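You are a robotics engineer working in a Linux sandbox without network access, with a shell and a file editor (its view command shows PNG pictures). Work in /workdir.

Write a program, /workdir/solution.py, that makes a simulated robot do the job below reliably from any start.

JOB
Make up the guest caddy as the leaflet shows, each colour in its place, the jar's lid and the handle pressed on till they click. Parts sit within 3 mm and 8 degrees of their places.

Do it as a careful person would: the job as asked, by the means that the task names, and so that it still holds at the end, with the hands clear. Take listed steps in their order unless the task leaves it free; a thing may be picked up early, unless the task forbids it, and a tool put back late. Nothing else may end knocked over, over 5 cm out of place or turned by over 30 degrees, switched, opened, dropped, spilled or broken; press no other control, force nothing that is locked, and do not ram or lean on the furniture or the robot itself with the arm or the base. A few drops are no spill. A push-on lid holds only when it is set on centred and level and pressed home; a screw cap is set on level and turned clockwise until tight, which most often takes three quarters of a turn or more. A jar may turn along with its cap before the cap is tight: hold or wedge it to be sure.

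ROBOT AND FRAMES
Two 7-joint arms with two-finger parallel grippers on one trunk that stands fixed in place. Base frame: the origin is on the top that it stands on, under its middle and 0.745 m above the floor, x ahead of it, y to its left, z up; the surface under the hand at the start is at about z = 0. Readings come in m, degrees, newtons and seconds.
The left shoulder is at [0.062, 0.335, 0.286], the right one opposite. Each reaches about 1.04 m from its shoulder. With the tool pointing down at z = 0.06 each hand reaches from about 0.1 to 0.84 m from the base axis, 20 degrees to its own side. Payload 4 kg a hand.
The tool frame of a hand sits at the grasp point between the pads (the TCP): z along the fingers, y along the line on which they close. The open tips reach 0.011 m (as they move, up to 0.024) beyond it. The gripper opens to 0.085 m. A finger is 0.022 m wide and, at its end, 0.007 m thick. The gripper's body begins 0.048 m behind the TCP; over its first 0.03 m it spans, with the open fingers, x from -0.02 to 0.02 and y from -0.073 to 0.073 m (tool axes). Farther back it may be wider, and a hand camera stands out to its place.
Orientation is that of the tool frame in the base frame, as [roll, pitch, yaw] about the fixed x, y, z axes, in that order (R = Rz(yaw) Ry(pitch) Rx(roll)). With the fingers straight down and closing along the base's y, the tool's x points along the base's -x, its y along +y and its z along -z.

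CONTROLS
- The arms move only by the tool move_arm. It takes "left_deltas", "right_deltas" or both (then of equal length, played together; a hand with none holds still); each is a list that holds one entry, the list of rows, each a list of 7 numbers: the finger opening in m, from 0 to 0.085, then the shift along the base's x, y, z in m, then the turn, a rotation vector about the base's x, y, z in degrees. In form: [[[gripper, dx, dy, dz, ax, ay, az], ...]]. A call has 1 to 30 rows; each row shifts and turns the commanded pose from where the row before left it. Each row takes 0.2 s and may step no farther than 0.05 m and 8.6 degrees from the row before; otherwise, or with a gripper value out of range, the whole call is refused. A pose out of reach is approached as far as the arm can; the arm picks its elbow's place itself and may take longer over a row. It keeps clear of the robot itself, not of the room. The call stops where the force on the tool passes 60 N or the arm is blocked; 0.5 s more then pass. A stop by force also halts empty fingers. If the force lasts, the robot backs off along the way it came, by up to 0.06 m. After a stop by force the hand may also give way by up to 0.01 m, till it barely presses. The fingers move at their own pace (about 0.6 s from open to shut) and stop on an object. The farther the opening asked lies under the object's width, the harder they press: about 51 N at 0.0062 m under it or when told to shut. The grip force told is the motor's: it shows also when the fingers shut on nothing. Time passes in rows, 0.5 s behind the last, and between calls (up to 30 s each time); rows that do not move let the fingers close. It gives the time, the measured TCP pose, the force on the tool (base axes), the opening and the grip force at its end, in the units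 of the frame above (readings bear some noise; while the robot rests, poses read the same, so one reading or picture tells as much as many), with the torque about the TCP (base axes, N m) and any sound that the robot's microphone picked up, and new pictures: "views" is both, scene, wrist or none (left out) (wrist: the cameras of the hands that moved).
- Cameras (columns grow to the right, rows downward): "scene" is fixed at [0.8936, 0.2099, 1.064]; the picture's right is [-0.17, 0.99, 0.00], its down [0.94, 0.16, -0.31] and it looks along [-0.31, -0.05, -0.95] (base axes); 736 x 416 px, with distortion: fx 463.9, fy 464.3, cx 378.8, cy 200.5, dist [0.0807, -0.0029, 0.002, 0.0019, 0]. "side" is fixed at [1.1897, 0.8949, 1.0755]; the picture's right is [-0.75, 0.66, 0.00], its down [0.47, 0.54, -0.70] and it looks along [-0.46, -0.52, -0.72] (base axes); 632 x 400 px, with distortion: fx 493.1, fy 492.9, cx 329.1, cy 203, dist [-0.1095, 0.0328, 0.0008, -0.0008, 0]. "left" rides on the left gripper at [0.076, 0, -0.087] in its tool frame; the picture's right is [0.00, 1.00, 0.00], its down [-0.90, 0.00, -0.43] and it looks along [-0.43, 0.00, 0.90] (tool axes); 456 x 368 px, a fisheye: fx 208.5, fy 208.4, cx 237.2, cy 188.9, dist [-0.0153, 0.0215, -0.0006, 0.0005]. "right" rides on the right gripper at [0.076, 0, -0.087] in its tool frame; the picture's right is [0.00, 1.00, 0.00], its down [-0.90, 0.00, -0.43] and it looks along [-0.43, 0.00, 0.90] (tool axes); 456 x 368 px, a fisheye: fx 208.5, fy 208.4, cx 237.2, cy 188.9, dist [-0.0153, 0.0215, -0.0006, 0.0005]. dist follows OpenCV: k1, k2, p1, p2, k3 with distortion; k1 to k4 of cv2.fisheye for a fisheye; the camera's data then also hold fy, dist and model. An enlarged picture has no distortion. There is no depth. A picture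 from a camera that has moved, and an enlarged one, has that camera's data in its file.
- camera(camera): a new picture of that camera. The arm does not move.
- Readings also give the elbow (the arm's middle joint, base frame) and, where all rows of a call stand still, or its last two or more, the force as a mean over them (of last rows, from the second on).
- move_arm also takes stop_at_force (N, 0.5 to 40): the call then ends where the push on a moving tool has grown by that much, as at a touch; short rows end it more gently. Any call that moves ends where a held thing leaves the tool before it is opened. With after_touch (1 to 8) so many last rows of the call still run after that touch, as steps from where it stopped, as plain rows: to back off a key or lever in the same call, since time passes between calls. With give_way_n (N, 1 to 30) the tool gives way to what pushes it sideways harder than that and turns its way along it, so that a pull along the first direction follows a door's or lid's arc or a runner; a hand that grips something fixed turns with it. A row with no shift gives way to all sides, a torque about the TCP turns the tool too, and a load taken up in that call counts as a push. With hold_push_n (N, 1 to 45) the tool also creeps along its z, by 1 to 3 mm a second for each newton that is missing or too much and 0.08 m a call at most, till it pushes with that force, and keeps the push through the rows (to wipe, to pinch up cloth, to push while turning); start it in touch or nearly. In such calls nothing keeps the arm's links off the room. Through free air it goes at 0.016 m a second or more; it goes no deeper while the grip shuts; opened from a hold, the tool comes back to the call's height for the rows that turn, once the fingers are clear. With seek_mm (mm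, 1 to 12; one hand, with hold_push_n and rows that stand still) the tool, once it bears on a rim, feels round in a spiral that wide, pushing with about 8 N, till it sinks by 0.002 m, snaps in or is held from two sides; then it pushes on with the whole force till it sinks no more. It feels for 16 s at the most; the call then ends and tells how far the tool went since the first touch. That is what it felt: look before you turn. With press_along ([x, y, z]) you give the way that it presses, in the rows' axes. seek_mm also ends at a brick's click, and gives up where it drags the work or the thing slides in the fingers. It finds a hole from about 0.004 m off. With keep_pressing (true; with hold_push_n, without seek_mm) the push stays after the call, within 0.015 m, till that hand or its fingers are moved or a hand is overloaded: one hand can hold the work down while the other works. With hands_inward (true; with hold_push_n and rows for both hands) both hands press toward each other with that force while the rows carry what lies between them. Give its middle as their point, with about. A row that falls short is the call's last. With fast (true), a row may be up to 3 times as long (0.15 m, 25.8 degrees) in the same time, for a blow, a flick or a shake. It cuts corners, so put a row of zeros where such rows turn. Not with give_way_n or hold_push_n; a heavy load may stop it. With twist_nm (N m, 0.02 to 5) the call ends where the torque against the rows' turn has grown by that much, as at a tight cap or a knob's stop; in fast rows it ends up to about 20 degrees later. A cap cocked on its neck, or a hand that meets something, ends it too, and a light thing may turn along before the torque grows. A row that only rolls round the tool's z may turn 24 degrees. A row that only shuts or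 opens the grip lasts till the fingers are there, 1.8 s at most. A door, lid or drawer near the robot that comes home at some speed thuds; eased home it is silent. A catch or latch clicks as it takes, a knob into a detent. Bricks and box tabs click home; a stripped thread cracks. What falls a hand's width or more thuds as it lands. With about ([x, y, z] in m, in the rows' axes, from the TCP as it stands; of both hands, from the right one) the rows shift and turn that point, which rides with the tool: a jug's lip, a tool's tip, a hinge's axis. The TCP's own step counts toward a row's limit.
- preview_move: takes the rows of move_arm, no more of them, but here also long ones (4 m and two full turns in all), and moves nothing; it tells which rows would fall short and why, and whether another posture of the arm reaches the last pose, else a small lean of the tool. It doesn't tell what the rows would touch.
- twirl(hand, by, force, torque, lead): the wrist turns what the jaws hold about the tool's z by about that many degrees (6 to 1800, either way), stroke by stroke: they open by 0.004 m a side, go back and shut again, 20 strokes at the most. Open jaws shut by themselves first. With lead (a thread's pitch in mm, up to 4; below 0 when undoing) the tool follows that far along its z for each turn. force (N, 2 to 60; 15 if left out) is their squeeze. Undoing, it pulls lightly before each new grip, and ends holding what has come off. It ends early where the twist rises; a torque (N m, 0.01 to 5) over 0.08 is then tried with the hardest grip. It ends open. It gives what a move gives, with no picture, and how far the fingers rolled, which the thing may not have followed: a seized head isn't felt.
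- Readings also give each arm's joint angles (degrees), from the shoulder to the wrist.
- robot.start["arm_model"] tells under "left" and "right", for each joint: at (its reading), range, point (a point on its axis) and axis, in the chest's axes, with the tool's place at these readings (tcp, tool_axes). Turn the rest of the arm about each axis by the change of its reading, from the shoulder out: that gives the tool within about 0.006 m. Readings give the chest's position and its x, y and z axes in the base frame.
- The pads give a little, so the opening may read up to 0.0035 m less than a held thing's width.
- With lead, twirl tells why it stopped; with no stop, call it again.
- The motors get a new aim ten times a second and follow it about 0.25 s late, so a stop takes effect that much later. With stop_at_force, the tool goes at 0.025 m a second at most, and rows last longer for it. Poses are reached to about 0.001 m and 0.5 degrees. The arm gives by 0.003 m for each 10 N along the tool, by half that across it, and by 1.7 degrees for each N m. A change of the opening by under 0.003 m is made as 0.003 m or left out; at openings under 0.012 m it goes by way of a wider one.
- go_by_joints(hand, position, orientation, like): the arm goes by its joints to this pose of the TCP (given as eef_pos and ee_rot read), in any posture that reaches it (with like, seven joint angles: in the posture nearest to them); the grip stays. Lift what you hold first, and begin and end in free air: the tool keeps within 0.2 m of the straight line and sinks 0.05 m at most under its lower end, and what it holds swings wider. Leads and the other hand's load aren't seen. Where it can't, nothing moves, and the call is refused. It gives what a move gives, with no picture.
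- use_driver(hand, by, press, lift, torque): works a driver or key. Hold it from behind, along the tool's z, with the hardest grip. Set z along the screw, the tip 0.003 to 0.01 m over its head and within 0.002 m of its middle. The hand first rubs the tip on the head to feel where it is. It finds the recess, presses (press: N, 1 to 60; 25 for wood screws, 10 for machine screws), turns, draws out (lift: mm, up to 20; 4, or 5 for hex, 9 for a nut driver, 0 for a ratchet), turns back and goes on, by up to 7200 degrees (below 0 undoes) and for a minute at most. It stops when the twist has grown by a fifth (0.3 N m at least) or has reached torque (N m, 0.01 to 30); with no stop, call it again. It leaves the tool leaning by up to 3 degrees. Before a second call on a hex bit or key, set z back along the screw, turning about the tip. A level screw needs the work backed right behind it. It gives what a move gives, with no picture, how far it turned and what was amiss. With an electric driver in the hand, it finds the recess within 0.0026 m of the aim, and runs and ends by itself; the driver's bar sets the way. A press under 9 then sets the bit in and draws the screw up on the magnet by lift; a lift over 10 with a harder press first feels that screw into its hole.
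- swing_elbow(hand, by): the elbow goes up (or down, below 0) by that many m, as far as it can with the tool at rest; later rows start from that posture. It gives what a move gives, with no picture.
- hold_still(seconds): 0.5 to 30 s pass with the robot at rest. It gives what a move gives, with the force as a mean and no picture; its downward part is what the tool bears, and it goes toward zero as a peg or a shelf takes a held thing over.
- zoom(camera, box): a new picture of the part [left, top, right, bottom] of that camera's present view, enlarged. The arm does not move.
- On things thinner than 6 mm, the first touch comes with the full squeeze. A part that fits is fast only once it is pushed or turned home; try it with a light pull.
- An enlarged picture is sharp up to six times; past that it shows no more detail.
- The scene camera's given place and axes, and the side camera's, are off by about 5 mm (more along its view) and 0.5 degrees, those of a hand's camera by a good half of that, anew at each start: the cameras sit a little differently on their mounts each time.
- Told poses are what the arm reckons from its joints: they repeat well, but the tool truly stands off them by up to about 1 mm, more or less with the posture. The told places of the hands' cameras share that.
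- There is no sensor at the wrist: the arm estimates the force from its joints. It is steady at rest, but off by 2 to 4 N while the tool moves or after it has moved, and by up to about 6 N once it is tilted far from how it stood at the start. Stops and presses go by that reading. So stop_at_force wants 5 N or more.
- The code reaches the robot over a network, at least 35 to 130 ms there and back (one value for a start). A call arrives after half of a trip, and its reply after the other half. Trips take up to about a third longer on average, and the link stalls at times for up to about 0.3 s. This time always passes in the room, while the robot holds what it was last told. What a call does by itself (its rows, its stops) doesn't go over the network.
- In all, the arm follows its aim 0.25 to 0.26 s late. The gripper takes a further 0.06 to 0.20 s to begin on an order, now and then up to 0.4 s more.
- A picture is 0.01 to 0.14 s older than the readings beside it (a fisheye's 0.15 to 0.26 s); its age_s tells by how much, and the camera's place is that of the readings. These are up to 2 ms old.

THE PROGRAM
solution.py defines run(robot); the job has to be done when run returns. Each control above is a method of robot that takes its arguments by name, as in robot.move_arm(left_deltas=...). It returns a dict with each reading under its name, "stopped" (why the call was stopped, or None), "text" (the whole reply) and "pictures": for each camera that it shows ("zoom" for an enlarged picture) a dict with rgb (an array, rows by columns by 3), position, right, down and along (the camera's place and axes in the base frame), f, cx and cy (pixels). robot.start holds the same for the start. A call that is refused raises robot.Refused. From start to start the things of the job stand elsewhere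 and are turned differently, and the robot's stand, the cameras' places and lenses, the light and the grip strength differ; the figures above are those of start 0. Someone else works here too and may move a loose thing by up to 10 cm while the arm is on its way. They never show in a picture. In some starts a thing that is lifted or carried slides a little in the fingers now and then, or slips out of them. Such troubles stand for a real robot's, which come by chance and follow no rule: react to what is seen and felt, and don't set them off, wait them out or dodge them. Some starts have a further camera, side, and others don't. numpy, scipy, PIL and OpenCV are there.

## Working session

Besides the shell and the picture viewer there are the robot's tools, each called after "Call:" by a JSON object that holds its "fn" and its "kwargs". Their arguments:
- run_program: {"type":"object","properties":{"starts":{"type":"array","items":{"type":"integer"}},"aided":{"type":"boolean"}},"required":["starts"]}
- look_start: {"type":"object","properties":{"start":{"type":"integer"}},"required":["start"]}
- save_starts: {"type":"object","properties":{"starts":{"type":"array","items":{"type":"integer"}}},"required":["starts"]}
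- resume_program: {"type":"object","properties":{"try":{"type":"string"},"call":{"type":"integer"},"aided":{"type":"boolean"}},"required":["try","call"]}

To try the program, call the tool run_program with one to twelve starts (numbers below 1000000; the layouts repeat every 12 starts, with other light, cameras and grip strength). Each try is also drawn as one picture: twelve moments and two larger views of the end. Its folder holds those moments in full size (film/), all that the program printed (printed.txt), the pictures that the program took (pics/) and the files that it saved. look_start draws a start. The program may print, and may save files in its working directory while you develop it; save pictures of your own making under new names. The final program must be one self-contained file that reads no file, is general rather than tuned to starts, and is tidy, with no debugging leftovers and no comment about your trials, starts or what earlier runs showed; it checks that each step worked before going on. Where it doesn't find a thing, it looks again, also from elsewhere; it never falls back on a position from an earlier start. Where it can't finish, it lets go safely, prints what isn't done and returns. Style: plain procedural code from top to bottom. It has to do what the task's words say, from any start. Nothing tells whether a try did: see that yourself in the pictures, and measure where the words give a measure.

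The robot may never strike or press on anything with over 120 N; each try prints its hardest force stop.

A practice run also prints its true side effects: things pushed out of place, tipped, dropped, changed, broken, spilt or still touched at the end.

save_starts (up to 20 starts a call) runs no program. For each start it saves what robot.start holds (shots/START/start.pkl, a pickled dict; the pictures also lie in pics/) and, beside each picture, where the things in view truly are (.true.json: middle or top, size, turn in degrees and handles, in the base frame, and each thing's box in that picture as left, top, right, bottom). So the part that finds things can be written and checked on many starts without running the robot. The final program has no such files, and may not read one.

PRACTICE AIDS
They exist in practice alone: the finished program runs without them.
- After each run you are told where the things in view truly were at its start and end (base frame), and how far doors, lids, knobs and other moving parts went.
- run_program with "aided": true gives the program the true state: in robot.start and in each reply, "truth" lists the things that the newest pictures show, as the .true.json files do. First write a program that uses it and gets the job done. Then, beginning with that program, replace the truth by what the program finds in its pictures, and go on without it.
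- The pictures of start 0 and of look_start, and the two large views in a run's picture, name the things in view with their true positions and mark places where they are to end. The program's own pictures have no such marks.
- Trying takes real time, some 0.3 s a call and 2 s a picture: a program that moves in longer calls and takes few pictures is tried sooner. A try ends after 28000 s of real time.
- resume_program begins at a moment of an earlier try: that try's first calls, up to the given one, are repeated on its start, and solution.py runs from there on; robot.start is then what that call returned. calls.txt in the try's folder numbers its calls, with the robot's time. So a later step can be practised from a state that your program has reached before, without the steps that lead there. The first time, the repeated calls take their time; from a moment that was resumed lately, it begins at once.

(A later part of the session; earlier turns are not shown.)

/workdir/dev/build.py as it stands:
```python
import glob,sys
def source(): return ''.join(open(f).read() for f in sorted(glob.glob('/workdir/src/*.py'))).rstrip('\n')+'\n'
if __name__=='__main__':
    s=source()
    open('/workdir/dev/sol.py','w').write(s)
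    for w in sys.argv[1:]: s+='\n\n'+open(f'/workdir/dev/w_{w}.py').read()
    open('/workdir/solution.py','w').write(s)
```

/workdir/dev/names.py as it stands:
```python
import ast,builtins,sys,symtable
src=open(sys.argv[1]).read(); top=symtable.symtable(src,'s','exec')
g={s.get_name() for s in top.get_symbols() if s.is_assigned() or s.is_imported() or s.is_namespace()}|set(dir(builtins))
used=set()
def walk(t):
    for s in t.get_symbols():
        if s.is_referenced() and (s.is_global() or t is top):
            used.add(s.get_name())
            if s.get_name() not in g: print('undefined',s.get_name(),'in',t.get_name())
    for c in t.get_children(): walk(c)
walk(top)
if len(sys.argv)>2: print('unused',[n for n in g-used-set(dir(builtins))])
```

```bash
cd /workdir; cat src/40_plan.py; cat dev/mk.sh dev/w_log.py dev/sm.py dev/res.sh
```

```text
# ---------------------------------------------------------------- choosing a grasp

# Headings of the jaws in a part's frame: closing along its x, along its y, or any way.
ALONG_X, ALONG_Y, ANY_WAY = (90, 270), (0, 180), range(0, 360, 15)

# Ways to take a part from its top, the better first: the headings of the jaws, the width between
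# them, and where the finger tips' middle lies: y and z (mm).
GRIPS = {
    "long divider": [(ALONG_X, 6, y, 13) for y in (0, -15, 15, -52, 52)],
    "short divider": [(ALONG_X, 6, s * y, z) for y, z in ((19, 13), (28, 13), (45, 20)) for s in (-1, 1)],
    "bottle block": [(ALONG_X, 58, 0, 35.5), (ALONG_Y, 82, 0, 35.5)],
    "brush block": [(ALONG_X, 58, 0, 35.5), (ALONG_Y, 57, 0, 35.5)],
    "dish": [(ALONG_Y, 82, 0, 35.5), (ALONG_X, 58, 0, 35.5)],
    "bottle": [(ANY_WAY, 27, 0, 47), (ANY_WAY, 22, 0, 68)],
    "brush": [(ALONG_Y, 9.2, 0, 106)],
    "jar": [(ANY_WAY, 56, 0, 36), (ANY_WAY, 56, 0, 45)],
    "lid": [(ANY_WAY, 55, 0, 2.5)],
    "soap": [(ALONG_X, 40, 0, 9.5), (ALONG_Y, 62, 0, 9.5)],
    "carton": [(ALONG_X, 55, 0, 50), (ALONG_X, 55, 0, 57), (ALONG_Y, 40, 0, 55)],
    "handle": [(ALONG_X, 18, 0, 115)],
}


def symmetries(kind):
    return [frame(yaw=yaw) for yaw in range(0, 360, 15 if kind in ROUND else 360 if kind == "brush" else 180)]


def grasps(part, lean):
    """The tool's poses in the part's frame, leaning by that much to either side, each with its width and rank.

    The tool leans about the jaws' line, but about the bar on the handle.
    """
    for rank, (headings, width, y, z) in enumerate(GRIPS[part.kind]):
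        z = max(z, 2.3 + 11 * np.sin(lean * DEG))
        for heading in headings:
            for side in {lean, -lean}:
                tips = frame(0, y * MM, z * MM, heading) @ turned(1, 180) @ turned(0 if part.kind == "handle" else 1, side)
                yield backed(tips, tip_of(width * MM)), width * MM, rank


def side_grasps(part):
    """Like grasps, but from the side, for a slim part that lies: across a brush's shaft or on a divider's edges."""
    if part.kind == "brush":
        upward = np.degrees(np.arctan2(part.pose[2, 1], part.pose[2, 0]))
        spots = [(frame(0, 0, z * MM, upward + spin), rank + abs(spin) / 30) for rank, z in enumerate((45, 25, 62))
                 for spin in (0, -15, 15, -30, 30)]
        width, rolls, depths = 0.01, (0, 180), (0.009, 0.0037)
    else:
        end = bounds(SHAPES[part.kind])[1][1]
        spots = [(frame(yaw=yaw) @ frame(0, s * share * end, 0.017), rank) for rank, share in enumerate((0.8, 0.67, 0.55))
                 for s in (-1, 1) for yaw in (0, 180)]
        width, rolls, depths = 0.034, (90, 270), (0.009, 0.0018)
    for (spot_, rank), roll, depth in product(spots, rolls, depths):
        for lean in (0, -25, 25) if part.kind == "brush" else (0,):
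            tips = spot_ @ turned(1, lean - 90) @ frame(yaw=roll)
            yield backed(tips, tip_of(width) - depth), width, rank / 2 + abs(lean) / 25 + (depth < 0.009) / 2


def clearance(tool, width, opening, points):
    """The least gap between the points and the room that the hand sweeps on its way to that pose.

    A gap ahead of the hand counts fourfold, as the way in is watched by force.
    """
    near = np.linalg.norm(points[:, :2] - tool[:2, 3], axis=1) < 0.13 + 0.3 * np.hypot(*tool[:2, 2])
    local = carry(inverse(tool), points[near]) - (0, 0, tip_of(width) - tip_of(opening))
    least = 0.01
    for _, middle, half in gripper_shape(opening):
        gap = np.abs(local - middle) - half
        gap[:, 2] = 4 * (local[:, 2] - middle[2] - half[2])
        corners = carry(tool, middle + CORNERS * half + (0, 0, tip_of(width) - tip_of(opening)))
        least = min(least, gap.max(1).min(initial=1), 4 * (corners[:, 2].min() - ground_under(corners.mean(0))))
    return least


def ease(hand, tool, width, opening, points):
    """How well the hand can work at a pose: above 0 if it can, and higher with room and reach to spare."""
    wound = abs(wrist_turn(hand, tool) + 180)
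    if tool[2, 2] > -0.6 or wound > 160 or not (reaches(hand, tool) and reaches(hand, raised(tool, 0.06))):
        return -1.0
    gap = min(clearance(tool, width, opening, points) / MM, (leaflet_gap(hand, tool) - 0.055) / MM / 4)
    if gap < 0.3:
        return -1.0
    return 3 + min(gap, 5) - max(0, stretch(hand, tool) - 0.6) * 10 - max(0, wound - 110) / 60 - wound / 1000


def release_opening(width):
    return float(np.clip(width + 5 * MM, 0.013, OPEN))


def ways_to_take(part, pose, choices, hands):
    """Those of the grasps with which one of the hands can take the part at that pose."""
    points, ways = obstacles(part), []
    for hand in hands:
        for grasp, width, rank in choices:
            for opening in (min(OPEN, width + 13 * MM), min(OPEN, width + 6 * MM)):
                taking = ease(hand, pose @ grasp, width, opening, points)
                if taking > 0:
                    ways.append(SimpleNamespace(part=part, pose=pose, hand=hand, grasp=grasp, width=width, rank=rank,
                                                opening=opening, taking=taking + 150 * (opening - width)))
    return ways


def best_plan(ways, goals, purpose):
    """The best pair of a way to take a part and a goal to put it at, or None."""
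    points, best, known = ways and obstacles(ways[0].part), None, {}
    for way in ways:
        for goal in goals:
            tool = goal @ way.grasp
            key = (way.hand, way.width, *np.rint(tool[:3].ravel() * 5000).astype(int))
            if key not in known:
                known[key] = ease(way.hand, tool, way.width, release_opening(way.width), points)
            merit = min(way.taking, known[key] + 2) + 0.3 * (way.taking + known[key]) - way.rank
            merit += (way.hand == state.working) / 2 - np.linalg.norm(turn_between(way.pose, goal)) / 150
            if known[key] > 0 and (not best or merit > best.merit):
                best = SimpleNamespace(**vars(way), goal=goal, merit=merit, purpose=purpose)
    return best


def goal_of(part):
    """Where a part is to be, given where the thing that takes it is."""
    if not part.host:
        return state.tray @ part.place
    return (part.host.pose if part.host.done else goal_of(part.host)) @ part.place


def direct_plan(part, pose, hands=HANDS, lean=0):
    ways = ways_to_take(part, pose, list(grasps(part, lean)), hands)
    return best_plan(ways, [goal_of(part) @ turn for turn in symmetries(part.kind)], "place")


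def free_spots(part, attitude=np.eye(4)):
    """Poses for the part on the mat with room round them, the best first and well apart."""
    near, rest = cKDTree(obstacles(part)[:, :2]), lying(part.kind, attitude)
    x, y = np.meshgrid(np.arange(-0.11, 0.13, 0.02), np.arange(-0.38, 0.39, 0.02))
    half = box_round(SHAPES[part.kind], rest, 0).max(0)
    footprint = np.stack(np.meshgrid(np.linspace(-1, 1, 11), np.linspace(-1, 1, 11), 0), -1).reshape(-1, 3) * half
    spots = []
    for yaw in (0,) if part.kind in ROUND else (0, 90, 45, 135):
        points = np.c_[x.ravel(), y.ravel(), 0 * x.ravel()][:, None] + carry(frame(yaw=yaw), footprint)
        on_mat = (np.abs(points[..., :2] - (0.005, 0)) < (0.143, 0.404)).all(2)
        in_tray = (np.abs(points[..., :2]) < (0.08, 0.14)).all(2)
        room = near.query(carry(state.tray, points)[..., :2])[0].min(1) * (on_mat & ~in_tray).all(1)
        spots += [(min(r, 0.04) - 0.03 * np.hypot(a, b), a, b, yaw) for r, a, b in zip(room, x.flat, y.flat) if r > 0.01]
    chosen = []
    for _, a, b, yaw in sorted(spots, reverse=True):
        if all(np.hypot(a - other[0], b - other[1]) > 0.035 or yaw != other[3] for other in chosen):
            chosen.append((a, b, 0, yaw))
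    return [state.tray @ frame(*spot_) @ rest for spot_ in chosen]


def rests(part):
    """Poses in which the part can be left standing: in its own stand, or free on the mat if it stands by itself."""
    stand = [] if part.stand is None else [part.stand]
    return stand if part.kind in ("brush", "handle") else stand + free_spots(part)


def rest_plan(ways, rest):
    kind = "bottle" if ways[0].part.kind == "brush" else ways[0].part.kind
    return best_plan(ways, [rest @ turn for turn in symmetries(kind)], "rest")


def ferry_plan(part, hands=HANDS):
    """A way to stand the part upright where a hand can take it from to its place."""
    places = [rest for rest in rests(part) if np.linalg.norm((rest - part.pose)[:3, 3]) > 0.01 or tilt_of(part.pose) > 10]
    for lean in (0, 15, 30, 45):
        ways = sorted(ways_to_take(part, part.pose, list(grasps(part, lean)), hands), key=lambda way: way.rank - way.taking)
        within = [rest for rest in places if any(stretch(way.hand, raised(rest, 0.1) @ turned(1, 180)) < 0.85 for way in ways)]
        for rest in within[:60]:
            plan = rest_plan(ways[:40], rest)
            if plan and plan.merit > 5 and direct_plan(part, plan.goal):
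                return plan
    return None


def offering_way(hand, part, grasp, inward):
    """The poses by which a hand turns from pointing down till it holds the part upright out to the other, or None.

    It ends pointing that many degrees inward from straight ahead.
    """
    side = np.sign(SHOULDER[hand][1])
    tool = frame(yaw=-side * inward - np.degrees(np.arctan2(grasp[1, 2], grasp[0, 2]))) @ grasp
    tool[:3, 3] = 0.42, -0.12 * side, max(0.29, 0.37 - sum(bounds(SHAPES[part.kind]))[2] + grasp[2, 3])
    down = Rotation.align_vectors([-UP], [tool[:3, 2]])[0].as_rotvec(degrees=True)
    poses = [stepped(tool, share * np.r_[0, 0.15 * side, 0, down]) for share in np.linspace(1, 0, 10)]
    return poses if all(reaches(hand, pose) and leaflet_gap(hand, pose) > 0.075 for pose in poses) else None


def taking_over_plan(part):
    """How the working hand can take the part from the other one. A divider is set down, to be taken afresh."""
    taker = [state.working]
    return "divider" in part.kind and ferry_plan(part, taker) or direct_plan(part, part.pose, taker)


def supposing(part, working, planner, **changes):
    """What the planner would make of the part after those changes, with that hand at work."""
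    before = vars(part).copy(), state.working
    vars(part).update(changes)
    state.working = working
    plan = planner(part)
    vars(part).update(before[0])
    state.working = before[1]
    return plan


def side_ways(part):
    """The ways to take a slim part that lies, the better first."""
    slim = part.kind == "brush" or "divider" in part.kind
    ways = ways_to_take(part, part.pose, list(side_grasps(part)), HANDS) if slim else []
    return sorted(ways, key=lambda way: way.rank - way.taking + 3 * (way.hand == placing_hand(part)))


def offer_plan(part):
    """A way to take a slim part that lies, so that the other hand can then take it from its top."""
    for way, inward in product(side_ways(part)[:8], (90, 110, 70)):
        poses, in_hand = offering_way(way.hand, part, way.grasp, inward), inverse(way.grasp)
        if poses and supposing(part, other_hand(way.hand), taking_over_plan, hand=way.hand, width=way.width,
                               in_hand=in_hand, pose=poses[-1] @ in_hand):
            return SimpleNamespace(**vars(way), merit=way.taking, purpose="offer", inward=inward)
    return None


def laying_plan(part):
    """A way to lay a slim part where the hand that is not to place it can take it up for the other."""
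    for way in side_ways(part)[:3]:
        attitude = turned(1, 180) @ inverse(way.grasp)
        giver = other_hand(placing_hand(part))
        spots = [spot_ for spot_ in free_spots(part, attitude) if stretch(giver, frame(*spot_[:2, 3]) @ turned(1, 180)) < 0.66]
        for spot_ in spots[:12]:
            middle = frame(*carry(spot_, bounds(SHAPES[part.kind])[0]))
            plan = best_plan([way], [middle @ frame(yaw=yaw) @ inverse(middle) @ spot_ for yaw in (0, 180)], "rest")
            if plan and supposing(part, giver, offer_plan, pose=plan.goal):
                return plan
    return None


def placing_hand(part):
    return min(HANDS, key=lambda hand: np.linalg.norm(goal_of(part)[:3, 3] - SHOULDER[hand]))


def own_plan(part):
    """The next move with the part itself toward its place, the simplest first."""
    plan = direct_plan(part, part.pose)
    for lean in (15, 30, 45) if part.kind == "handle" else ():
        plan = plan or direct_plan(part, part.pose, lean=lean)
    return plan or ferry_plan(part) or offer_plan(part) or laying_plan(part)


def clearing_plan(part):
    """A neighbour that stands in the way of taking the part, and a way to stand it elsewhere."""
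    loose = [other for other in state.parts if other is not part and other.pose is not None and not other.done]
    for other in sorted(loose, key=lambda other: np.linalg.norm(middle_of(other) - middle_of(part)))[:4]:
        plan = supposing(other, state.working, lambda _: own_plan(part), pose=None) and ferry_plan(other)
        if plan:
            return plan
    return None
#!/bin/bash
# mk.sh [python statements appended]; env W = extra wrappers
cd /workdir; python3 dev/build.py log $W; for a in "$@"; do echo "$a" >> solution.py; done; python3 dev/names.py solution.py
import sys, os, pickle, time, traceback
sys.path.insert(0, '/workdir/dev')
import dbg
cv2.setNumThreads(1)
np.set_printoptions(precision=2, suppress=True, linewidth=200)
_S = SimpleNamespace(calls=0, pics=0, f=None, t0=time.time(), part='')
def note(*a):
    if _S.f is None: _S.f = open('log.txt', 'w')
    print(f'[{_S.calls}]', *[round(float(x), 4) if isinstance(x, (float, np.floating)) else x for x in a], file=_S.f, flush=True)
_KNOWN = ('time', 'left', 'right', 'chest')
class _Proxy:
    def __init__(s, r): s.r = r; s.start = r.start; s.Refused = r.Refused
    def __getattr__(s, n):
        def call(**k):
            o = getattr(s.r, n)(**k); _S.calls += 1
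            if n not in ('zoom', 'camera', 'preview_move'):
                extra = [l for l in o['text'].split('\n') if not l.startswith(_KNOWN)]
                extra = [l.split('; the commanded')[0].replace('the force on the tool changed by as much as was asked', 'touch') for l in extra]
                if extra: note('  !', n, extra)
                for h in HANDS:
                    if hasattr(state, 'tray'):
                        e = np.array(o[h + '_elbow']); p = np.eye(4); p[:3, :3] = Rotation.from_euler('xyz', o[h + '_ee_rot'], degrees=True).as_matrix(); p[:3, 3] = o[h + '_eef_pos']
                        t = np.linspace(0, 1, 15)[:, None]; pts = np.vstack([SHOULDER[h] + t * (e - SHOULDER[h]), e + t * (wrist_of(p) - e)])
                        d = LEAFLET.query(carry(inverse(state.tray), pts))[0].min()
                        if d < .06: note('  arm near leaflet', h, d, o[h + '_joint angles'])
            return o
        return call
_fit = fit
def fit(shape, pose, views, doubt, axes=None, cover=()):
    T, s = _fit(shape, pose, views, doubt, axes, cover)
    chain = []; fr = sys._getframe(1)
    while fr and len(chain) < 8: chain.append(fr.f_code.co_name); fr = fr.f_back
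    chain = [c for c in chain if c not in ('judge', 'examine', 'look_closely', '<genexpr>', '<listcomp>', 'best_of')]
    if len(views) == 1 and chain[0] not in ('search', 'notice_moves'):
        name = [k for k, v in SHAPES.items() if v is shape] or ['?']
        who = chain[0]
        os.makedirs('fits', exist_ok=True); _S.pics += 1
        me = SimpleNamespace(outline=outline, carry=carry, inverse=inverse, in_sight=in_sight, project=project)
        cv2.imwrite(f'fits/{_S.pics:03d}.jpg', dbg.draw(me, views[0], [(shape, T)], 1, cover)[:, :, ::-1])
        v = views[0]; pickle.dump((name[0], pose, {**vars(v), 'soft': None, 'lens': {**v.lens, 'rgb': cv2.imencode('.png', np.asarray(v.lens['rgb']))[1]}}, doubt, axes, cover, T), open(f'fits/{_S.pics:03d}.pkl', 'wb'))
        d = step_between(np.eye(4), inverse(axes) @ T @ inverse(pose) @ axes) if axes is not None else step_between(inverse(state.tray) @ pose, inverse(state.tray) @ T)
        note('   fit', _S.pics, who, name[0], round(s, 2), d / (MM, MM, MM, 1, 1, 1))
    return T, s
_step = do_step
def do_step(part):
    if not RESUME or state.parts.index(part) >= int(RESUME.split('state_')[1][:2]): pickle.dump({k: v for k, v in vars(state).items() if k not in ('robot', 'now')}, open(f'state_{state.parts.index(part):02d}_call{_S.calls}.pkl', 'wb'))
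    if RESUME and state.parts.index(part) < int(RESUME.split('state_')[1][:2]): return
    if ONLY and state.parts.index(part) not in ONLY: return
    if state.parts.index(part) >= STOP: raise Stuck('stop')
    note('STEP', part.name, 't', state.now['time'], 'real', round(time.time() - _S.t0))
    _step(part)
def dump(tag, part, views, *rest):
    _S.dumps = getattr(_S, 'dumps', 0) + 1
    V = [{**vars(v), 'soft': None, 'lens': {**v.lens, 'rgb': cv2.imencode('.png', np.asarray(v.lens['rgb']))[1]}} for v in views]
    pickle.dump(({k: v for k, v in vars(state).items() if k not in ('robot', 'now')}, part.name, V, rest), open(f'{tag}_{_S.dumps}.pkl', 'wb'))
    note('dump', tag, _S.dumps, part.name)
STOP = 99
ONLY = None
RESUME = None
_run = run
def run(robot):
    global survey
    if RESUME:
        saved = pickle.load(open(RESUME, 'rb'))
        first = pickle.load(open(os.path.dirname(RESUME) + '/first.pkl', 'rb'))
        now = dict(robot.start); p = _Proxy(robot); p.start = first; _S.calls = int(RESUME.split('call')[1][:-4]); pickle.dump(first, open('first.pkl', 'wb'))
        def survey():
            fresh = state.parts
            vars(state).update(saved); state.now = first | now
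            for a, b in zip(state.parts, fresh):
                a.place = b.place
                for k, v in vars(b).items(): vars(a).setdefault(k, v)
    else:
        p = _Proxy(robot); pickle.dump(dict(robot.start), open('first.pkl', 'wb'))
    try: _run(p)
    except Exception:
        note(traceback.format_exc()); raise
    finally: note('END real', round(time.time() - _S.t0))
import sys,re,glob,os,numpy as np
def nums(l): return np.array([float(x) for x in re.findall(r'-?\d+\.?\d*(?:e-?\d+)?',l[l.rfind('['):])])
for pat in sys.argv[1:]:
  for d in sorted(glob.glob('/workdir/runs/'+pat+'*'),key=lambda s:(s.split('_start')[0],int(s.split('start')[-1]))):
    try: L=open(d+'/log.txt').read().split('\n')
    except Exception: continue
    out=[];step='';places=[];last=0;lastp='';snaps=[];end=''
    for l in L:
        l=re.sub(r'\s+',' ',l).replace('[ ','['); t=l.split(' ',1)[-1]; show=False
        if t.startswith('STEP'): step=t[5:].split(' t ')[0]; lastp=''
        elif t.startswith('plan'):
            p='place' if ' place ' in t else 'rest'; show=(lastp and (lastp,p)!=('rest','place')) or 'offer' in t or 'over' in t or step not in t; lastp=p
        elif t.startswith('fit'):
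            w=t.split(); s=float(t[:t.find('[')].split()[-1]); v=nums(t)
            if w[2] in('true_hand_camera','see_tray'): show=s<.65
            elif w[2]=='grip': show=s<.72 or np.abs(v[:3]).max()>4.5 or np.abs(v[3:5]).max()>2
            elif w[2]=='look_round': show=False
            else: show=s<.7 or np.abs(v[:3]).max()>2 or np.abs(v[3:]).max()>2
        elif t.startswith('PLACE'):
            v=nums(t[:t.find(']')+1]); show=np.abs(v[:2]).max()>2 or abs(v[2])>2; places.append(v[:3])
        elif t.startswith('put'): show='off' in t and not(-2.2<float(t.split('short ')[-1].split()[0])<2.6)
        elif t.startswith('press'): last=nums(t[:t.find(']')+1])[2]
        elif t.startswith('!'):
            show='touch' not in t and 'snap' not in t
            if 'snap' in t: snaps.append(round(last))
        elif t.startswith('found'): show='False' in t or float(t[:t.find('[')].split()[-1])<.75
        elif t.startswith('grip'): show='carton' in step and not 1.5<float(t.split()[-1])<7
        elif t.startswith('search'): show=False
        elif t.startswith('END'): end=t
        elif t.strip(): show=True
        if show: out.append(f'  <{step[:14]}> '+l[:170])
    P=np.array(places) if places else np.zeros((1,3))
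    print(d.split('/')[-1],'placed',len(places),'max',np.abs(P).max(0).round(1),'snaps',snaps,end,open(d+'/printed.txt').read().strip()[:200]); 
    if out: print('\n'.join(out[:int(os.environ.get('N',14))]))
#!/bin/bash
# res.sh RUN K [statements]
f=$(ls /workdir/runs/$1/state_$(printf %02d $2)_* | head -1); echo $f; shift; shift; W="drop" /workdir/dev/mk.sh "RESUME='$f'" "$@"
```

```bash
cd /workdir; dev/mk.sh
```

```text
(no output)
```

Call:
{"fn": "run_program", "kwargs": {"starts": [15,16,17,18,19,20]}}

```text
start 15: the program ran to its end; ended at 1194 s after 788 calls; force stops 0; side effects: none; picture: runs/025_start15/film.png
truly, at the start (base frame, m): long divider middle [0.668, 0.21, 0.029], turned 90.0 degrees; short divider middle [0.605, -0.045, 0.029], turned 90.0 degrees; short divider middle [0.605, 0.465, 0.029], turned 90.0 degrees; bottle block middle [0.437, 0.005, 0.034], turned 90.0 degrees; bottle block middle [0.437, 0.415, 0.034], turned 90.0 degrees; toothbrush block middle [0.437, -0.095, 0.034], turned 90.0 degrees; soap dish middle [0.539, -0.016, 0.034], turned 1.0 degrees; lavender soap middle [0.667, -0.11, 0.023], turned 110.0 degrees; travel shampoo bottle middle [0.547, -0.142, 0.054], turned -136.0 degrees; travel conditioner bottle middle [0.595, 0.607, 0.054], turned -160.0 degrees; travel body wash bottle middle [0.461, -0.181, 0.054], turned 178.0 degrees; travel lotion bottle middle [0.617, -0.183, 0.054], turned 138.0 degrees; travel toothbrush middle [0.428, 0.554, 0.076], turned 90.0 degrees; travel toothbrush middle [0.478, 0.602, 0.076], turned 90.0 degrees; bath cap carton middle [0.437, 0.502, 0.047], turned 90.0 degrees; nail kit carton middle [0.658, 0.401, 0.047], turned -69.0 degrees
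truly, at the end (base frame, m): long divider middle [0.545, 0.21, 0.035], turned 90.0 degrees; short divider middle [0.544, 0.178, 0.035], turned -180.0 degrees; short divider middle [0.545, 0.243, 0.035], turned 0.0 degrees; bottle block middle [0.512, 0.133, 0.04], turned 91.0 degrees; bottle block middle [0.512, 0.289, 0.04], turned 90.0 degrees; toothbrush block middle [0.511, 0.211, 0.04], turned 90.0 degrees; soap dish middle [0.579, 0.132, 0.04], turned 90.0 degrees; lavender soap middle [0.58, 0.132, 0.067], turned 90.0 degrees; travel shampoo bottle middle [0.513, 0.113, 0.06], turned -136.0 degrees; travel conditioner bottle middle [0.512, 0.154, 0.06], turned -160.0 degrees; travel body wash bottle middle [0.512, 0.268, 0.06], turned 178.0 degrees; travel lotion bottle middle [0.512, 0.31, 0.06], turned 138.0 degrees; travel toothbrush middle [0.514, 0.195, 0.082], turned 90.0 degrees; travel toothbrush middle [0.514, 0.226, 0.082], turned 89.0 degrees; bath cap carton middle [0.578, 0.268, 0.053], turned 90.0 degrees; nail kit carton middle [0.579, 0.31, 0.053], turned -90.0 degrees

start 16: the program ran to its end; ended at 1321 s after 799 calls; force stops 0; side effects: none; picture: runs/025_start16/film.png
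truly, at the start (base frame, m): long divider middle [0.668, 0.21, 0.029], turned 90.0 degrees; short divider middle [0.605, -0.045, 0.029], turned 90.0 degrees; short divider middle [0.605, 0.465, 0.029], turned 90.0 degrees; bottle block middle [0.437, 0.005, 0.034], turned 90.0 degrees; bottle block middle [0.437, 0.415, 0.034], turned 90.0 degrees; toothbrush block middle [0.537, -0.102, 0.034], turned -94.0 degrees; soap dish middle [0.522, -0.005, 0.034], turned 90.0 degrees; lavender soap middle [0.676, -0.089, 0.023], turned -129.0 degrees; travel shampoo bottle middle [0.673, -0.013, 0.054], turned 43.0 degrees; travel conditioner bottle middle [0.548, 0.567, 0.054], turned -172.0 degrees; travel body wash bottle middle [0.595, -0.17, 0.054], turned 135.0 degrees; travel lotion bottle middle [0.472, -0.165, 0.054], turned 118.0 degrees; travel toothbrush middle [0.428, 0.554, 0.076], turned 90.0 degrees; travel toothbrush middle [0.478, 0.602, 0.076], turned 90.0 degrees; bath cap carton middle [0.437, 0.502, 0.047], turned 90.0 degrees; nail kit carton middle [0.65, 0.439, 0.047], turned 6.0 degrees
truly, at the end (base frame, m): long divider middle [0.545, 0.211, 0.035], turned 90.0 degrees; short divider middle [0.544, 0.177, 0.035], turned -180.0 degrees; short divider middle [0.545, 0.243, 0.035], turned 0.0 degrees; bottle block middle [0.512, 0.132, 0.04], turned 90.0 degrees; bottle block middle [0.512, 0.288, 0.04], turned 91.0 degrees; toothbrush block middle [0.513, 0.211, 0.04], turned -90.0 degrees; soap dish middle [0.579, 0.132, 0.04], turned 90.0 degrees; lavender soap middle [0.676, -0.089, 0.023], turned -129.0 degrees; travel shampoo bottle middle [0.512, 0.112, 0.06], turned 44.0 degrees; travel conditioner bottle middle [0.512, 0.152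, 0.06], turned -162.0 degrees; travel body wash bottle middle [0.513, 0.268, 0.06], turned 138.0 degrees; travel lotion bottle middle [0.512, 0.309, 0.06], turned 118.0 degrees; travel toothbrush middle [0.428, 0.554, 0.076], turned 90.0 degrees; travel toothbrush middle [0.478, 0.602, 0.076], turned 90.0 degrees; bath cap carton middle [0.437, 0.502, 0.047], turned 90.0 degrees; nail kit carton middle [0.65, 0.439, 0.047], turned 6.0 degrees
Stopped: the teal toothbrush does not go into its place
Not done: teal toothbrush, red toothbrush, jar, soap, jar's lid, orange carton, white carton, handle

start 17: the program ran to its end; ended at 1141 s after 734 calls; force stops 0; side effects: none; picture: runs/025_start17/film.png
truly, at the start (base frame, m): long divider middle [0.585, -0.076, 0.029], turned 45.0 degrees; short divider middle [0.361, -0.212, 0.029], turned 45.0 degrees; short divider middle [0.721, 0.148, 0.029], turned 45.0 degrees; bottle block middle [0.277, -0.058, 0.034], turned 45.0 degrees; bottle block middle [0.567, 0.232, 0.034], turned 45.0 degrees; toothbrush block middle [0.206, -0.129, 0.034], turned 45.0 degrees; soap dish middle [0.33, -0.125, 0.034], turned 45.0 degrees; lavender soap middle [0.4, -0.29, 0.023], turned -113.0 degrees; travel shampoo bottle middle [0.272, -0.254, 0.054], turned -49.0 degrees; travel conditioner bottle middle [0.702, 0.289, 0.054], turned 145.0 degrees; travel body wash bottle middle [0.195, -0.201, 0.054], turned -110.0 degrees; travel lotion bottle middle [0.329, -0.322, 0.054], turned 169.0 degrees; travel toothbrush middle [0.659, 0.337, 0.076], turned 45.0 degrees; travel toothbrush middle [0.728, 0.335, 0.076], turned 45.0 degrees; bath cap carton middle [0.629, 0.293, 0.047], turned 45.0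 degrees; nail kit carton middle [0.621, 0.165, 0.047], turned 45.0 degrees
truly, at the end (base frame, m): long divider middle [0.498, 0.011, 0.035], turned 45.0 degrees; short divider middle [0.475, -0.012, 0.035], turned -45.0 degrees; short divider middle [0.522, 0.034, 0.035], turned -45.0 degrees; bottle block middle [0.42, -0.02, 0.04], turned 45.0 degrees; bottle block middle [0.53, 0.09, 0.04], turned 45.0 degrees; toothbrush block middle [0.474, 0.037, 0.04], turned 45.0 degrees; soap dish middle [0.467, -0.069, 0.04], turned 45.0 degrees; lavender soap middle [0.468, -0.069, 0.067], turned -135.0 degrees; travel shampoo bottle middle [0.405, -0.035, 0.06], turned -49.0 degrees; travel conditioner bottle middle [0.435, -0.006, 0.06], turned 146.0 degrees; travel body wash bottle middle [0.516, 0.075, 0.06], turned -110.0 degrees; travel lotion bottle middle [0.545, 0.105, 0.06], turned 169.0 degrees; travel toothbrush middle [0.466, 0.024, 0.082], turned 47.0 degrees; travel toothbrush middle [0.487, 0.046, 0.082], turned 44.0 degrees; bath cap carton middle [0.564, 0.027, 0.053], turned 45.0 degrees; nail kit carton middle [0.593, 0.057, 0.053], turned 45.0 degrees

start 18: the program ran to its end; ended at 1014 s after 727 calls; force stops 0; side effects: none; picture: runs/025_start18/film.png
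truly, at the start (base frame, m): long divider middle [0.55, -0.041, 0.029], turned 45.0 degrees; short divider middle [0.325, -0.177, 0.029], turned 45.0 degrees; short divider middle [0.686, 0.184, 0.029], turned 45.0 degrees; bottle block middle [0.242, -0.023, 0.034], turned 45.0 degrees; bottle block middle [0.532, 0.267, 0.034], turned 45.0 degrees; toothbrush block middle [0.171, -0.093, 0.034], turned 45.0 degrees; soap dish middle [0.295, -0.09, 0.034], turned 45.0 degrees; lavender soap middle [0.378, -0.209, 0.023], turned 45.0 degrees; travel shampoo bottle middle [0.161, -0.168, 0.054], turned 1.0 degrees; travel conditioner bottle middle [0.73, 0.327, 0.054], turned -147.0 degrees; travel body wash bottle middle [0.318, -0.236, 0.054], turned 119.0 degrees; travel lotion bottle middle [0.231, -0.127, 0.054], turned 11.0 degrees; travel toothbrush middle [0.624, 0.372, 0.076], turned 45.0 degrees; travel toothbrush middle [0.693, 0.371, 0.076], turned 45.0 degrees; bath cap carton middle [0.593, 0.329, 0.047], turned 45.0 degrees; nail kit carton middle [0.694, 0.12, 0.047], turned -46.0 degrees
truly, at the end (base frame, m): long divider middle [0.545, -0.046, 0.029], turned 45.0 degrees; short divider middle [0.325, -0.177, 0.029], turned 45.0 degrees; short divider middle [0.686, 0.184, 0.029], turned 45.0 degrees; bottle block middle [0.242, -0.023, 0.034], turned 45.0 degrees; bottle block middle [0.532, 0.267, 0.034], turned 45.0 degrees; toothbrush block middle [0.171, -0.093, 0.034], turned 45.0 degrees; soap dish middle [0.295, -0.09, 0.034], turned 45.0 degrees; lavender soap middle [0.378, -0.209, 0.023], turned 45.0 degrees; travel shampoo bottle middle [0.161, -0.168, 0.054], turned 1.0 degrees; travel conditioner bottle middle [0.73, 0.327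, 0.054], turned -147.0 degrees; travel body wash bottle middle [0.318, -0.236, 0.054], turned 119.0 degrees; travel lotion bottle middle [0.231, -0.127, 0.054], turned 11.0 degrees; travel toothbrush middle [0.624, 0.372, 0.076], turned 45.0 degrees; travel toothbrush middle [0.693, 0.371, 0.076], turned 45.0 degrees; bath cap carton middle [0.593, 0.329, 0.047], turned 45.0 degrees; nail kit carton middle [0.695, 0.12, 0.047], turned -46.0 degrees
Stopped: the long divider does not go into its place
Not done: long divider, left short divider, right short divider, left bottle block, right bottle block, toothbrush block, soap dish, green bottle, yellow bottle, blue bottle, pink bottle, teal toothbrush, red toothbrush, jar, soap, jar's lid, orange carton, white carton, handle

start 19: the program ran to its end; ended at 1410 s after 902 calls; force stops 0; side effects: none; picture: runs/025_start19/film.png
truly, at the start (base frame, m): long divider middle [0.668, 0.21, 0.029], turned 90.0 degrees; short divider middle [0.605, -0.045, 0.029], turned 90.0 degrees; short divider middle [0.605, 0.465, 0.029], turned 90.0 degrees; bottle block middle [0.437, 0.005, 0.034], turned 90.0 degrees; bottle block middle [0.437, 0.415, 0.034], turned 90.0 degrees; toothbrush block middle [0.602, -0.171, 0.034], turned -110.0 degrees; soap dish middle [0.522, -0.005, 0.034], turned 90.0 degrees; lavender soap middle [0.66, -0.083, 0.023], turned 73.0 degrees; travel shampoo bottle middle [0.52, -0.185, 0.054], turned 163.0 degrees; travel conditioner bottle middle [0.555, 0.579, 0.054], turned 122.0 degrees; travel body wash bottle middle [0.479, -0.119, 0.054], turned 125.0 degrees; travel lotion bottle middle [0.525, -0.095, 0.054], turned 90.0 degrees; travel toothbrush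 middle [0.428, 0.554, 0.076], turned 90.0 degrees; travel toothbrush middle [0.478, 0.602, 0.076], turned 90.0 degrees; bath cap carton middle [0.516, 0.402, 0.047], turned 130.0 degrees; nail kit carton middle [0.671, 0.527, 0.047], turned -114.0 degrees
truly, at the end (base frame, m): long divider middle [0.546, 0.211, 0.035], turned 90.0 degrees; short divider middle [0.546, 0.177, 0.035], turned -180.0 degrees; short divider middle [0.546, 0.244, 0.035], turned 0.0 degrees; bottle block middle [0.513, 0.132, 0.04], turned 90.0 degrees; bottle block middle [0.514, 0.29, 0.04], turned 90.0 degrees; toothbrush block middle [0.51, 0.212, 0.04], turned 90.0 degrees; soap dish middle [0.58, 0.132, 0.04], turned 90.0 degrees; lavender soap middle [0.58, 0.132, 0.067], turned 90.0 degrees; travel shampoo bottle middle [0.514, 0.112, 0.06], turned 163.0 degrees; travel conditioner bottle middle [0.514, 0.152, 0.06], turned 121.0 degrees; travel body wash bottle middle [0.514, 0.269, 0.06], turned 126.0 degrees; travel lotion bottle middle [0.514, 0.31, 0.06], turned 90.0 degrees; travel toothbrush middle [0.513, 0.197, 0.082], turned 90.0 degrees; travel toothbrush middle [0.513, 0.227, 0.082], turned 89.0 degrees; bath cap carton middle [0.58, 0.269, 0.053], turned 90.0 degrees; nail kit carton middle [0.579, 0.31, 0.053], turned -90.0 degrees

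start 20: the program ran to its end; ended at 2334 s after 1419 calls; force stops 0; side effects: none; picture: runs/025_start20/film.png
truly, at the start (base frame, m): long divider middle [0.668, 0.21, 0.029], turned 90.0 degrees; short divider middle [0.605, -0.045, 0.029], turned 90.0 degrees; short divider middle [0.605, 0.465, 0.029], turned 90.0 degrees; bottle block middle [0.437, 0.005, 0.034], turned 90.0 degrees; bottle block middle [0.437, 0.415, 0.034], turned 90.0 degrees; toothbrush block middle [0.457, -0.091, 0.034], turned -88.0 degrees; soap dish middle [0.522, -0.005, 0.034], turned 90.0 degrees; lavender soap middle [0.528, -0.18, 0.023], turned 149.0 degrees; travel shampoo bottle middle [0.687, -0.146, 0.054], turned -48.0 degrees; travel conditioner bottle middle [0.566, 0.595, 0.054], turned -85.0 degrees; travel body wash bottle middle [0.408, -0.153, 0.054], turned 125.0 degrees; travel lotion bottle middle [0.652, -0.095, 0.054], turned 178.0 degrees; travel toothbrush middle [0.428, 0.554, 0.076], turned 90.0 degrees; travel toothbrush middle [0.478, 0.602, 0.076], turned 90.0 degrees; bath cap carton middle [0.437, 0.502, 0.047], turned 90.0 degrees; nail kit carton middle [0.56, 0.429, 0.047], turned -179.0 degrees
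truly, at the end (base frame, m): long divider middle [0.545, 0.21, 0.035], turned 90.0 degrees; short divider middle [0.545, 0.177, 0.035], turned 180.0 degrees; short divider middle [0.545, 0.243, 0.035], turned 180.0 degrees; bottle block middle [0.512, 0.132, 0.04], turned 91.0 degrees; bottle block middle [0.512, 0.288, 0.04], turned 90.0 degrees; toothbrush block middle [0.511, 0.212, 0.04], turned -89.0 degrees; soap dish middle [0.579, 0.132, 0.04], turned 90.0 degrees; lavender soap middle [0.58, 0.132, 0.067], turned 90.0 degrees; travel shampoo bottle middle [0.513, 0.112, 0.06], turned -45.0 degrees; travel conditioner bottle middle [0.512, 0.152, 0.06], turned -86.0 degrees; travel body wash bottle middle [0.512, 0.267, 0.06], turned 129.0 degrees; travel lotion bottle middle [0.512, 0.309, 0.06], turned 178.0 degrees; travel toothbrush middle [0.515, 0.197, 0.082], turned 91.0 degrees; travel toothbrush middle [0.513, 0.227, 0.082], turned 89.0 degrees; bath cap carton middle [0.579, 0.268, 0.053], turned 90.0 degrees; nail kit carton middle [0.579, 0.308, 0.053], turned -90.0 degrees
```

```bash
cd /workdir; N=22 python3 dev/sm.py 025
```

```text
025_start15 placed 19 max [1.4 0.9 1.3] snaps [9, 13] END real 1543 
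  <left bottle bl> [178] doubted toothbrush block 0.9829 [0.39 1.5 -0.68 0.16 -0.02 0.11]
  <left bottle bl> [184] ! move_arm ['heard: thud', 'stopped in row 5 (left hand): the held thing left the tool']
  <left bottle bl> [185] LOST left bottle block [-91.93 -178.8 161.54 0.21 0.1 0.05]
  <left bottle bl> [189] find_again left bottle block 1.0092 [-103.48 -204.74 -0.15 0.26 -0.06 -0.38]
  <left bottle bl> [189] plan left bottle block place left 0.058 0.071 15.7483
  <left bottle bl> [198] doubted toothbrush block 1.0063 [0.62 1.87 -0.07 0.12 -0.12 -0.1 ]
  <left bottle bl> [203] ! move_arm ['stopped in row 6 (left hand): the held thing left the tool']
  <left bottle bl> [203] LOST left bottle block [-103.07 -204.43 38.91 0.28 -0.1 -0.25]
  <left bottle bl> [207] find_again left bottle block 0.9996 [-104.36 -204.92 -0.76 0.14 0.14 -1.23]
  <left bottle bl> [207] plan left bottle block place left 0.058 0.071 15.7419
  <left bottle bl> [216] doubted toothbrush block 1.0063 [0.47 1.73 -0.02 0.08 -0.19 -0.05]
  <right bottle b> [256] fit 52 measure_in_hand bottle block 0.76 [-0.06 0.68 3.9 0.1 -0.49 -0.07]
  <right bottle b> [256] fit 53 measure_in_hand bottle block 0.82 [-0.22 0.67 4.56 0.11 0.06 -0.05]
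  <soap dish> [306] fit 65 grip dish 0.57 [-0.11 -0.8 0. 0. 0. 0.12]
  <pink bottle> [466] doubted soap 0.9139 [-29.9 26.05 0.47 -0.52 0.23 -0.22]
  <pink bottle> [467] plan pink bottle place left 0.027 0.04 15.7824
  <white carton> [740] over teal toothbrush True
  <white carton> [741] over red toothbrush True
  <white carton> [742] over soap True
  <white carton> [743] over orange carton True
  <white carton> [744] over white carton True
  <handle> [760] fit 140 measure_in_hand handle 0.68 [0.64 -0.46 0.41 -0.01 -0.28 -0.16]
025_start16 placed 11 max [1.3 0.7 1.9] snaps [] END real 1641 Stopped: the teal toothbrush does not go into its place
Not done: teal toothbrush, red toothbrush, jar, soap, jar's lid, orange carton, white carton, handle
  <right short di> [147] fit 38 measure_in_hand short divider 0.57 [1.04 0.64 -0.12 -0.44 1.32 -2.11]
  <toothbrush blo> [260] fit 55 measure_in_hand brush block 0.92 [-0.5 0.3 4.53 -0.1 0.16 0.02]
  <soap dish> [279] fit 59 grip dish 0.65 [0.89 0.14 0. 0. -0. -0.02]
  <soap dish> [279] fit 61 grip dish 0.65 [1.02 -0.02 0. 0. -0. -0.07]
  <soap dish> [287] fit 62 measure_in_hand dish 0.93 [-0.98 0.55 2.36 0.26 0.02 -0.13]
  <yellow bottle> [367] fit 74 measure_in_hand bottle 0.84 [0.71 0.51 2.25 -0. -0.34 0. ]
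  <yellow bottle> [367] fit 75 measure_in_hand bottle 0.95 [-0.52 0.43 4.6 0. 0.13 0. ]
  <blue bottle> [424] fit 83 measure_in_hand bottle 0.94 [-0.89 0.62 3.61 0.22 -0.04 -0. ]
  <teal toothbrus> [474] fit 92 grip brush 0.55 [-0.44 0.76 -0.52 -0.09 -0.1 -7.94]
  <teal toothbrus> [474] fit 94 grip brush 0.56 [-0.48 0.83 -0.55 -0.09 -0.1 -7.61]
  <teal toothbrus> [491] dump round 1 teal toothbrush
  <teal toothbrus> [496] find_again teal toothbrush 0.8617 [-119.1 343.45 0.13 -0.31 0.15 0.39]
  <teal toothbrus> [496] plan teal toothbrush place left 0.0092 0.0222 15.2871
  <teal toothbrus> [504] fit 98 grip brush 0.41 [1.89 1.7 -0.8 -0.09 0.61 -9.71]
  <teal toothbrus> [504] fit 100 grip brush 0.4 [1.9 1.67 -0.8 -0.09 0.6 -9.63]
  <teal toothbrus> [520] dump round 2 teal toothbrush
  <teal toothbrus> [525] find_again teal toothbrush 0.8572 [-119.13 343.47 0.16 -0.34 0.13 0.17]
  <teal toothbrus> [525] plan teal toothbrush place left 0.0092 0.0222 15.287
  <teal toothbrus> [533] fit 104 grip brush 0.39 [2.11 0.97 -0.72 -0.08 0.65 -5.66]
  <teal toothbrus> [533] fit 106 grip brush 0.45 [0. 0.43 -0.36 -0.12 -0.18 13.83]
  <teal toothbrus> [549] dump round 3 teal toothbrush
  <teal toothbrus> [554] find_again teal toothbrush 0.8918 [-119.13 343.48 0.15 -0.31 0.14 0.17]
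025_start17 placed 19 max [1.2 1.1 1.7] snaps [8, 19] END real 1508 
  <right short di> [159] fit 39 measure_host tray 0.92 [-2.01 1.46 -0.08 0. -0.01 -0.11]
  <left bottle bl> [179] fit 42 grip bottle block 0.69 [0.14 -0.52 -0. -0. 0. -0.01]
  <left bottle bl> [179] fit 44 grip bottle block 0.68 [0.14 -0.55 -0. -0. 0. -0.03]
  <soap dish> [272] fit 59 grip dish 0.6 [0.76 -0.26 0. -0. 0. 0.09]
  <soap dish> [272] fit 61 grip dish 0.58 [0.9 0.07 0. -0. 0. 0.2 ]
  <soap dish> [281] fit 62 measure_in_hand dish 0.98 [-1.03 -0.67 2.48 0.39 0.02 0.15]
  <soap> [535] fit 99 measure_host dish 0.91 [2.27 -1.03 0.29 0. 0.01 -0.03]
  <white carton> [673] over teal toothbrush True
  <white carton> [674] over red toothbrush True
  <white carton> [675] over soap True
  <white carton> [676] over orange carton True
  <white carton> [677] over white carton True
  <handle> [693] fit 126 measure_in_hand handle 0.91 [-0.19 -0.98 3.03 -0.02 0.17 -0.03]
  <handle> [700] put handle short 16.291 off [-1.48 -1.27 16.29 -0.28 -0.04 -0.41] [-2.0, -1.5, 1.7]
025_start18 placed 0 max [0. 0. 0.] snaps [] END real 1717 Stopped: the long divider does not go into its place
Not done: long divider, left short divider, right short divider, left bottle block, right bottle block, toothbrush block, soap dish, green bottle, 
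  <> [69] found red toothbrush 0.7126 [-71.27 395.04 0.07]
  <long divider> [91] fit 30 measure_host tray 0.98 [0.9 2.05 0.46 -0.02 -0. 0.07]
  <long divider> [120] fit 32 press_home long divider 0.95 [-0.05 0.85 -2.11 0.26 0.06 -0.02]
  <long divider> [120] plan long divider place right 0.006 0.019 15.8286
  <long divider> [146] plan long divider place right 0.006 0.019 15.8304
  <long divider> [199] fit 41 press_home long divider 0.87 [-0.34 -0.63 -2.16 -0.32 0.14 -0. ]
  <long divider> [199] plan long divider place right 0.006 0.019 15.8268
  <long divider> [218] fit 44 measure_in_hand long divider 0.93 [-0.51 0.83 12.4 -0.15 2.02 -0.02]
  <long divider> [222] put long divider short 25.9154 off [-0.85 -0.2 25.92 -0.02 -0.05 -0.09] [-0.3, -0.7, -2.1]
  <long divider> [261] plan long divider place right 0.006 0.019 15.8283
  <long divider> [276] fit 52 measure_in_hand long divider 0.95 [-0.57 0.9 10.53 -0.14 1.94 0.03]
  <long divider> [309] plan long divider place right 0.006 0.019 15.8283
  <long divider> [323] fit 58 measure_in_hand long divider 0.93 [-0.64 0.77 10.84 -0.15 1.99 -0.01]
  <long divider> [359] plan long divider place right 0.006 0.019 15.8283
  <long divider> [378] fit 64 measure_in_hand long divider 0.94 [-0.45 0.54 10.72 -0.09 1.13 -0.01]
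  <long divider> [408] plan long divider place right 0.006 0.019 15.8288
  <long divider> [453] plan long divider place right 0.006 0.019 15.8316
  <long divider> [508] fit 77 press_home long divider 0.89 [0.61 -0.1 -2.63 -0.32 0.22 0.21]
  <long divider> [508] plan long divider place right 0.006 0.019 15.83
  <long divider> [527] fit 80 measure_in_hand long divider 0.96 [-0.47 0.68 10.57 -0.15 1.55 0.06]
  <long divider> [534] put long divider short 26.5412 off [-0.84 0.07 26.54 0.19 0.03 0.12] [-2.0, -1.8, -0.8]
  <long divider> [566] plan long divider place right 0.006 0.019 15.8294
025_start19 placed 19 max [1.1 1.7 2. ] snaps [37, 14] END real 1807 
  <> [71] found red toothbrush 0.7329 [-70.68 394.08 0.03]
  <long divider> [130] plan long divider place left 0.006 0.019 15.7103
  <long divider> [149] fit 34 measure_in_hand long divider 0.88 [-0.69 -0.33 11.59 0.02 0.39 -0.21]
  <soap dish> [375] fit 74 grip dish 0.68 [0.66 0.09 -0. -0. -0. -0.29]
  <soap dish> [375] fit 76 grip dish 0.69 [0.71 0.06 -0. -0. -0. -0.25]
  <teal toothbrus> [519] fit 100 grip brush 0.46 [0.09 1.34 -0.84 -0.2 -0.12 14.19]
  <teal toothbrus> [519] fit 101 grip brush 0.45 [0.59 0.04 -0. 0. 0. 0.05]
  <teal toothbrus> [519] fit 103 grip brush 0.45 [0.08 1.29 -0.84 -0.2 -0.15 13.68]
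  <teal toothbrus> [519] fit 104 grip brush 0.46 [0.8 0.06 -0. 0. 0. 0.05]
  <teal toothbrus> [536] dump round 1 teal toothbrush
  <teal toothbrus> [536] find_again teal toothbrush 0.7398 [-119.88 345.57 -1.41 1.15 0.19 5.84]
  <teal toothbrus> [536] plan teal toothbrush place left 0.0092 0.0222 15.7599
  <teal toothbrus> [544] fit 108 grip brush 0.43 [0.1 1.25 -0.85 -0.2 -0.16 13.78]
  <teal toothbrus> [544] fit 109 grip brush 0.42 [0.67 0.07 -0. 0. 0. 0.04]
  <teal toothbrus> [544] fit 111 grip brush 0.45 [0.09 1.25 -0.83 -0.19 -0.11 13.81]
  <teal toothbrus> [544] fit 112 grip brush 0.43 [0.61 0.05 -0. 0. 0. 0.04]
  <teal toothbrus> [561] dump round 2 teal toothbrush
  <teal toothbrus> [566] find_again teal toothbrush 0.8931 [-119.92 344.91 -0.15 -0.05 0.08 1.16]
  <teal toothbrus> [566] plan teal toothbrush place left 0.0092 0.0222 15.2844
  <teal toothbrus> [574] fit 116 grip brush 0.45 [0.04 1.05 -0.74 -0.19 -0.12 14.2 ]
  <teal toothbrus> [574] fit 118 grip brush 0.45 [0.06 1.21 -0.8 -0.21 -0.16 14.03]
  <teal toothbrus> [591] dump round 3 teal toothbrush
025_start20 placed 19 max [1.4 1.5 1.2] snaps [0, 22] END real 2851 
  <left short div> [110] doubted soap 0.8916 [-1.51 -0.56 -2.08 0.12 -0.12 0.38]
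  <soap dish> [267] fit 61 grip dish 0.59 [0.78 0.29 -0. 0. 0. 0.01]
  <soap dish> [267] fit 63 grip dish 0.58 [0.84 0.3 -0. 0. 0. 0.02]
  <soap dish> [271] find_again soap dish 0.9358 [-22.82 -215.45 0.16 -0.02 0.69 -0.04]
  <soap dish> [271] plan soap dish place left 0.082 0.085 13.827
  <soap dish> [278] fit 65 grip dish 0.61 [0.7 0.2 -0. 0. 0. 0.02]
  <soap dish> [278] fit 67 grip dish 0.61 [0.73 0.14 -0. 0. 0. 0.01]
  <soap dish> [290] fit 68 measure_in_hand dish 0.91 [-0.45 -0.49 2.45 0.39 0.02 0.22]
  <green bottle> [323] fit 73 measure_in_hand bottle 0.72 [0.03 3.07 0.27 1.15 0.14 -0.01]
  <green bottle> [323] fit 74 measure_in_hand bottle 0.71 [-0.1 3.04 0.39 1.11 0.22 -0.01]
  <green bottle> [324] fit 75 measure_host bottle block 0.55 [-0.48 -3.56 0.43 0.02 0.01 0.61]
  <green bottle> [330] put green bottle short 42.5304 off [0.32 -0.14 42.53 -0.12 -0.12 0.23] [-1.4, -1.0, 0.3]
  <green bottle> [334] fit 77 measure_host bottle block 0.88 [-2.03 -3.75 -0.63 0.05 -0. 2.98]
  <yellow bottle> [370] fit 81 measure_host bottle block 0.6 [3.27 -0.26 0.12 0.01 0.02 -1.79]
  <yellow bottle> [376] put yellow bottle short 43.5212 off [0.37 0.04 43.52 -0.34 0.03 0.03] [-1.1, 0.2, 3.3]
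  <yellow bottle> [380] fit 83 measure_host bottle block 0.63 [3.59 -0.9 0.27 0.01 0.04 -1.83]
  <yellow bottle> [386] put yellow bottle short 43.3186 off [0.36 -0.47 43.32 0.28 -0.15 0.15] [-0.1, 0.0, 3.2]
  <yellow bottle> [390] fit 85 measure_host bottle block 0.64 [-0.75 -1.01 -0.35 -0. -0.05 -0.86]
  <yellow bottle> [396] put yellow bottle short 46.7116 off [0.43 0.21 46.71 -0.01 0.1 0.01] [-1.0, 0.3, 3.1]
  <yellow bottle> [400] fit 86 measure_in_hand bottle 0.8 [0.71 0.11 2.32 0.13 -0.82 0. ]
  <yellow bottle> [400] fit 87 measure_in_hand bottle 0.89 [-0.08 0.13 3.59 0.12 -0.5 -0. ]
  <yellow bottle> [406] plan yellow bottle place left 0.027 0.04 15.7864
```

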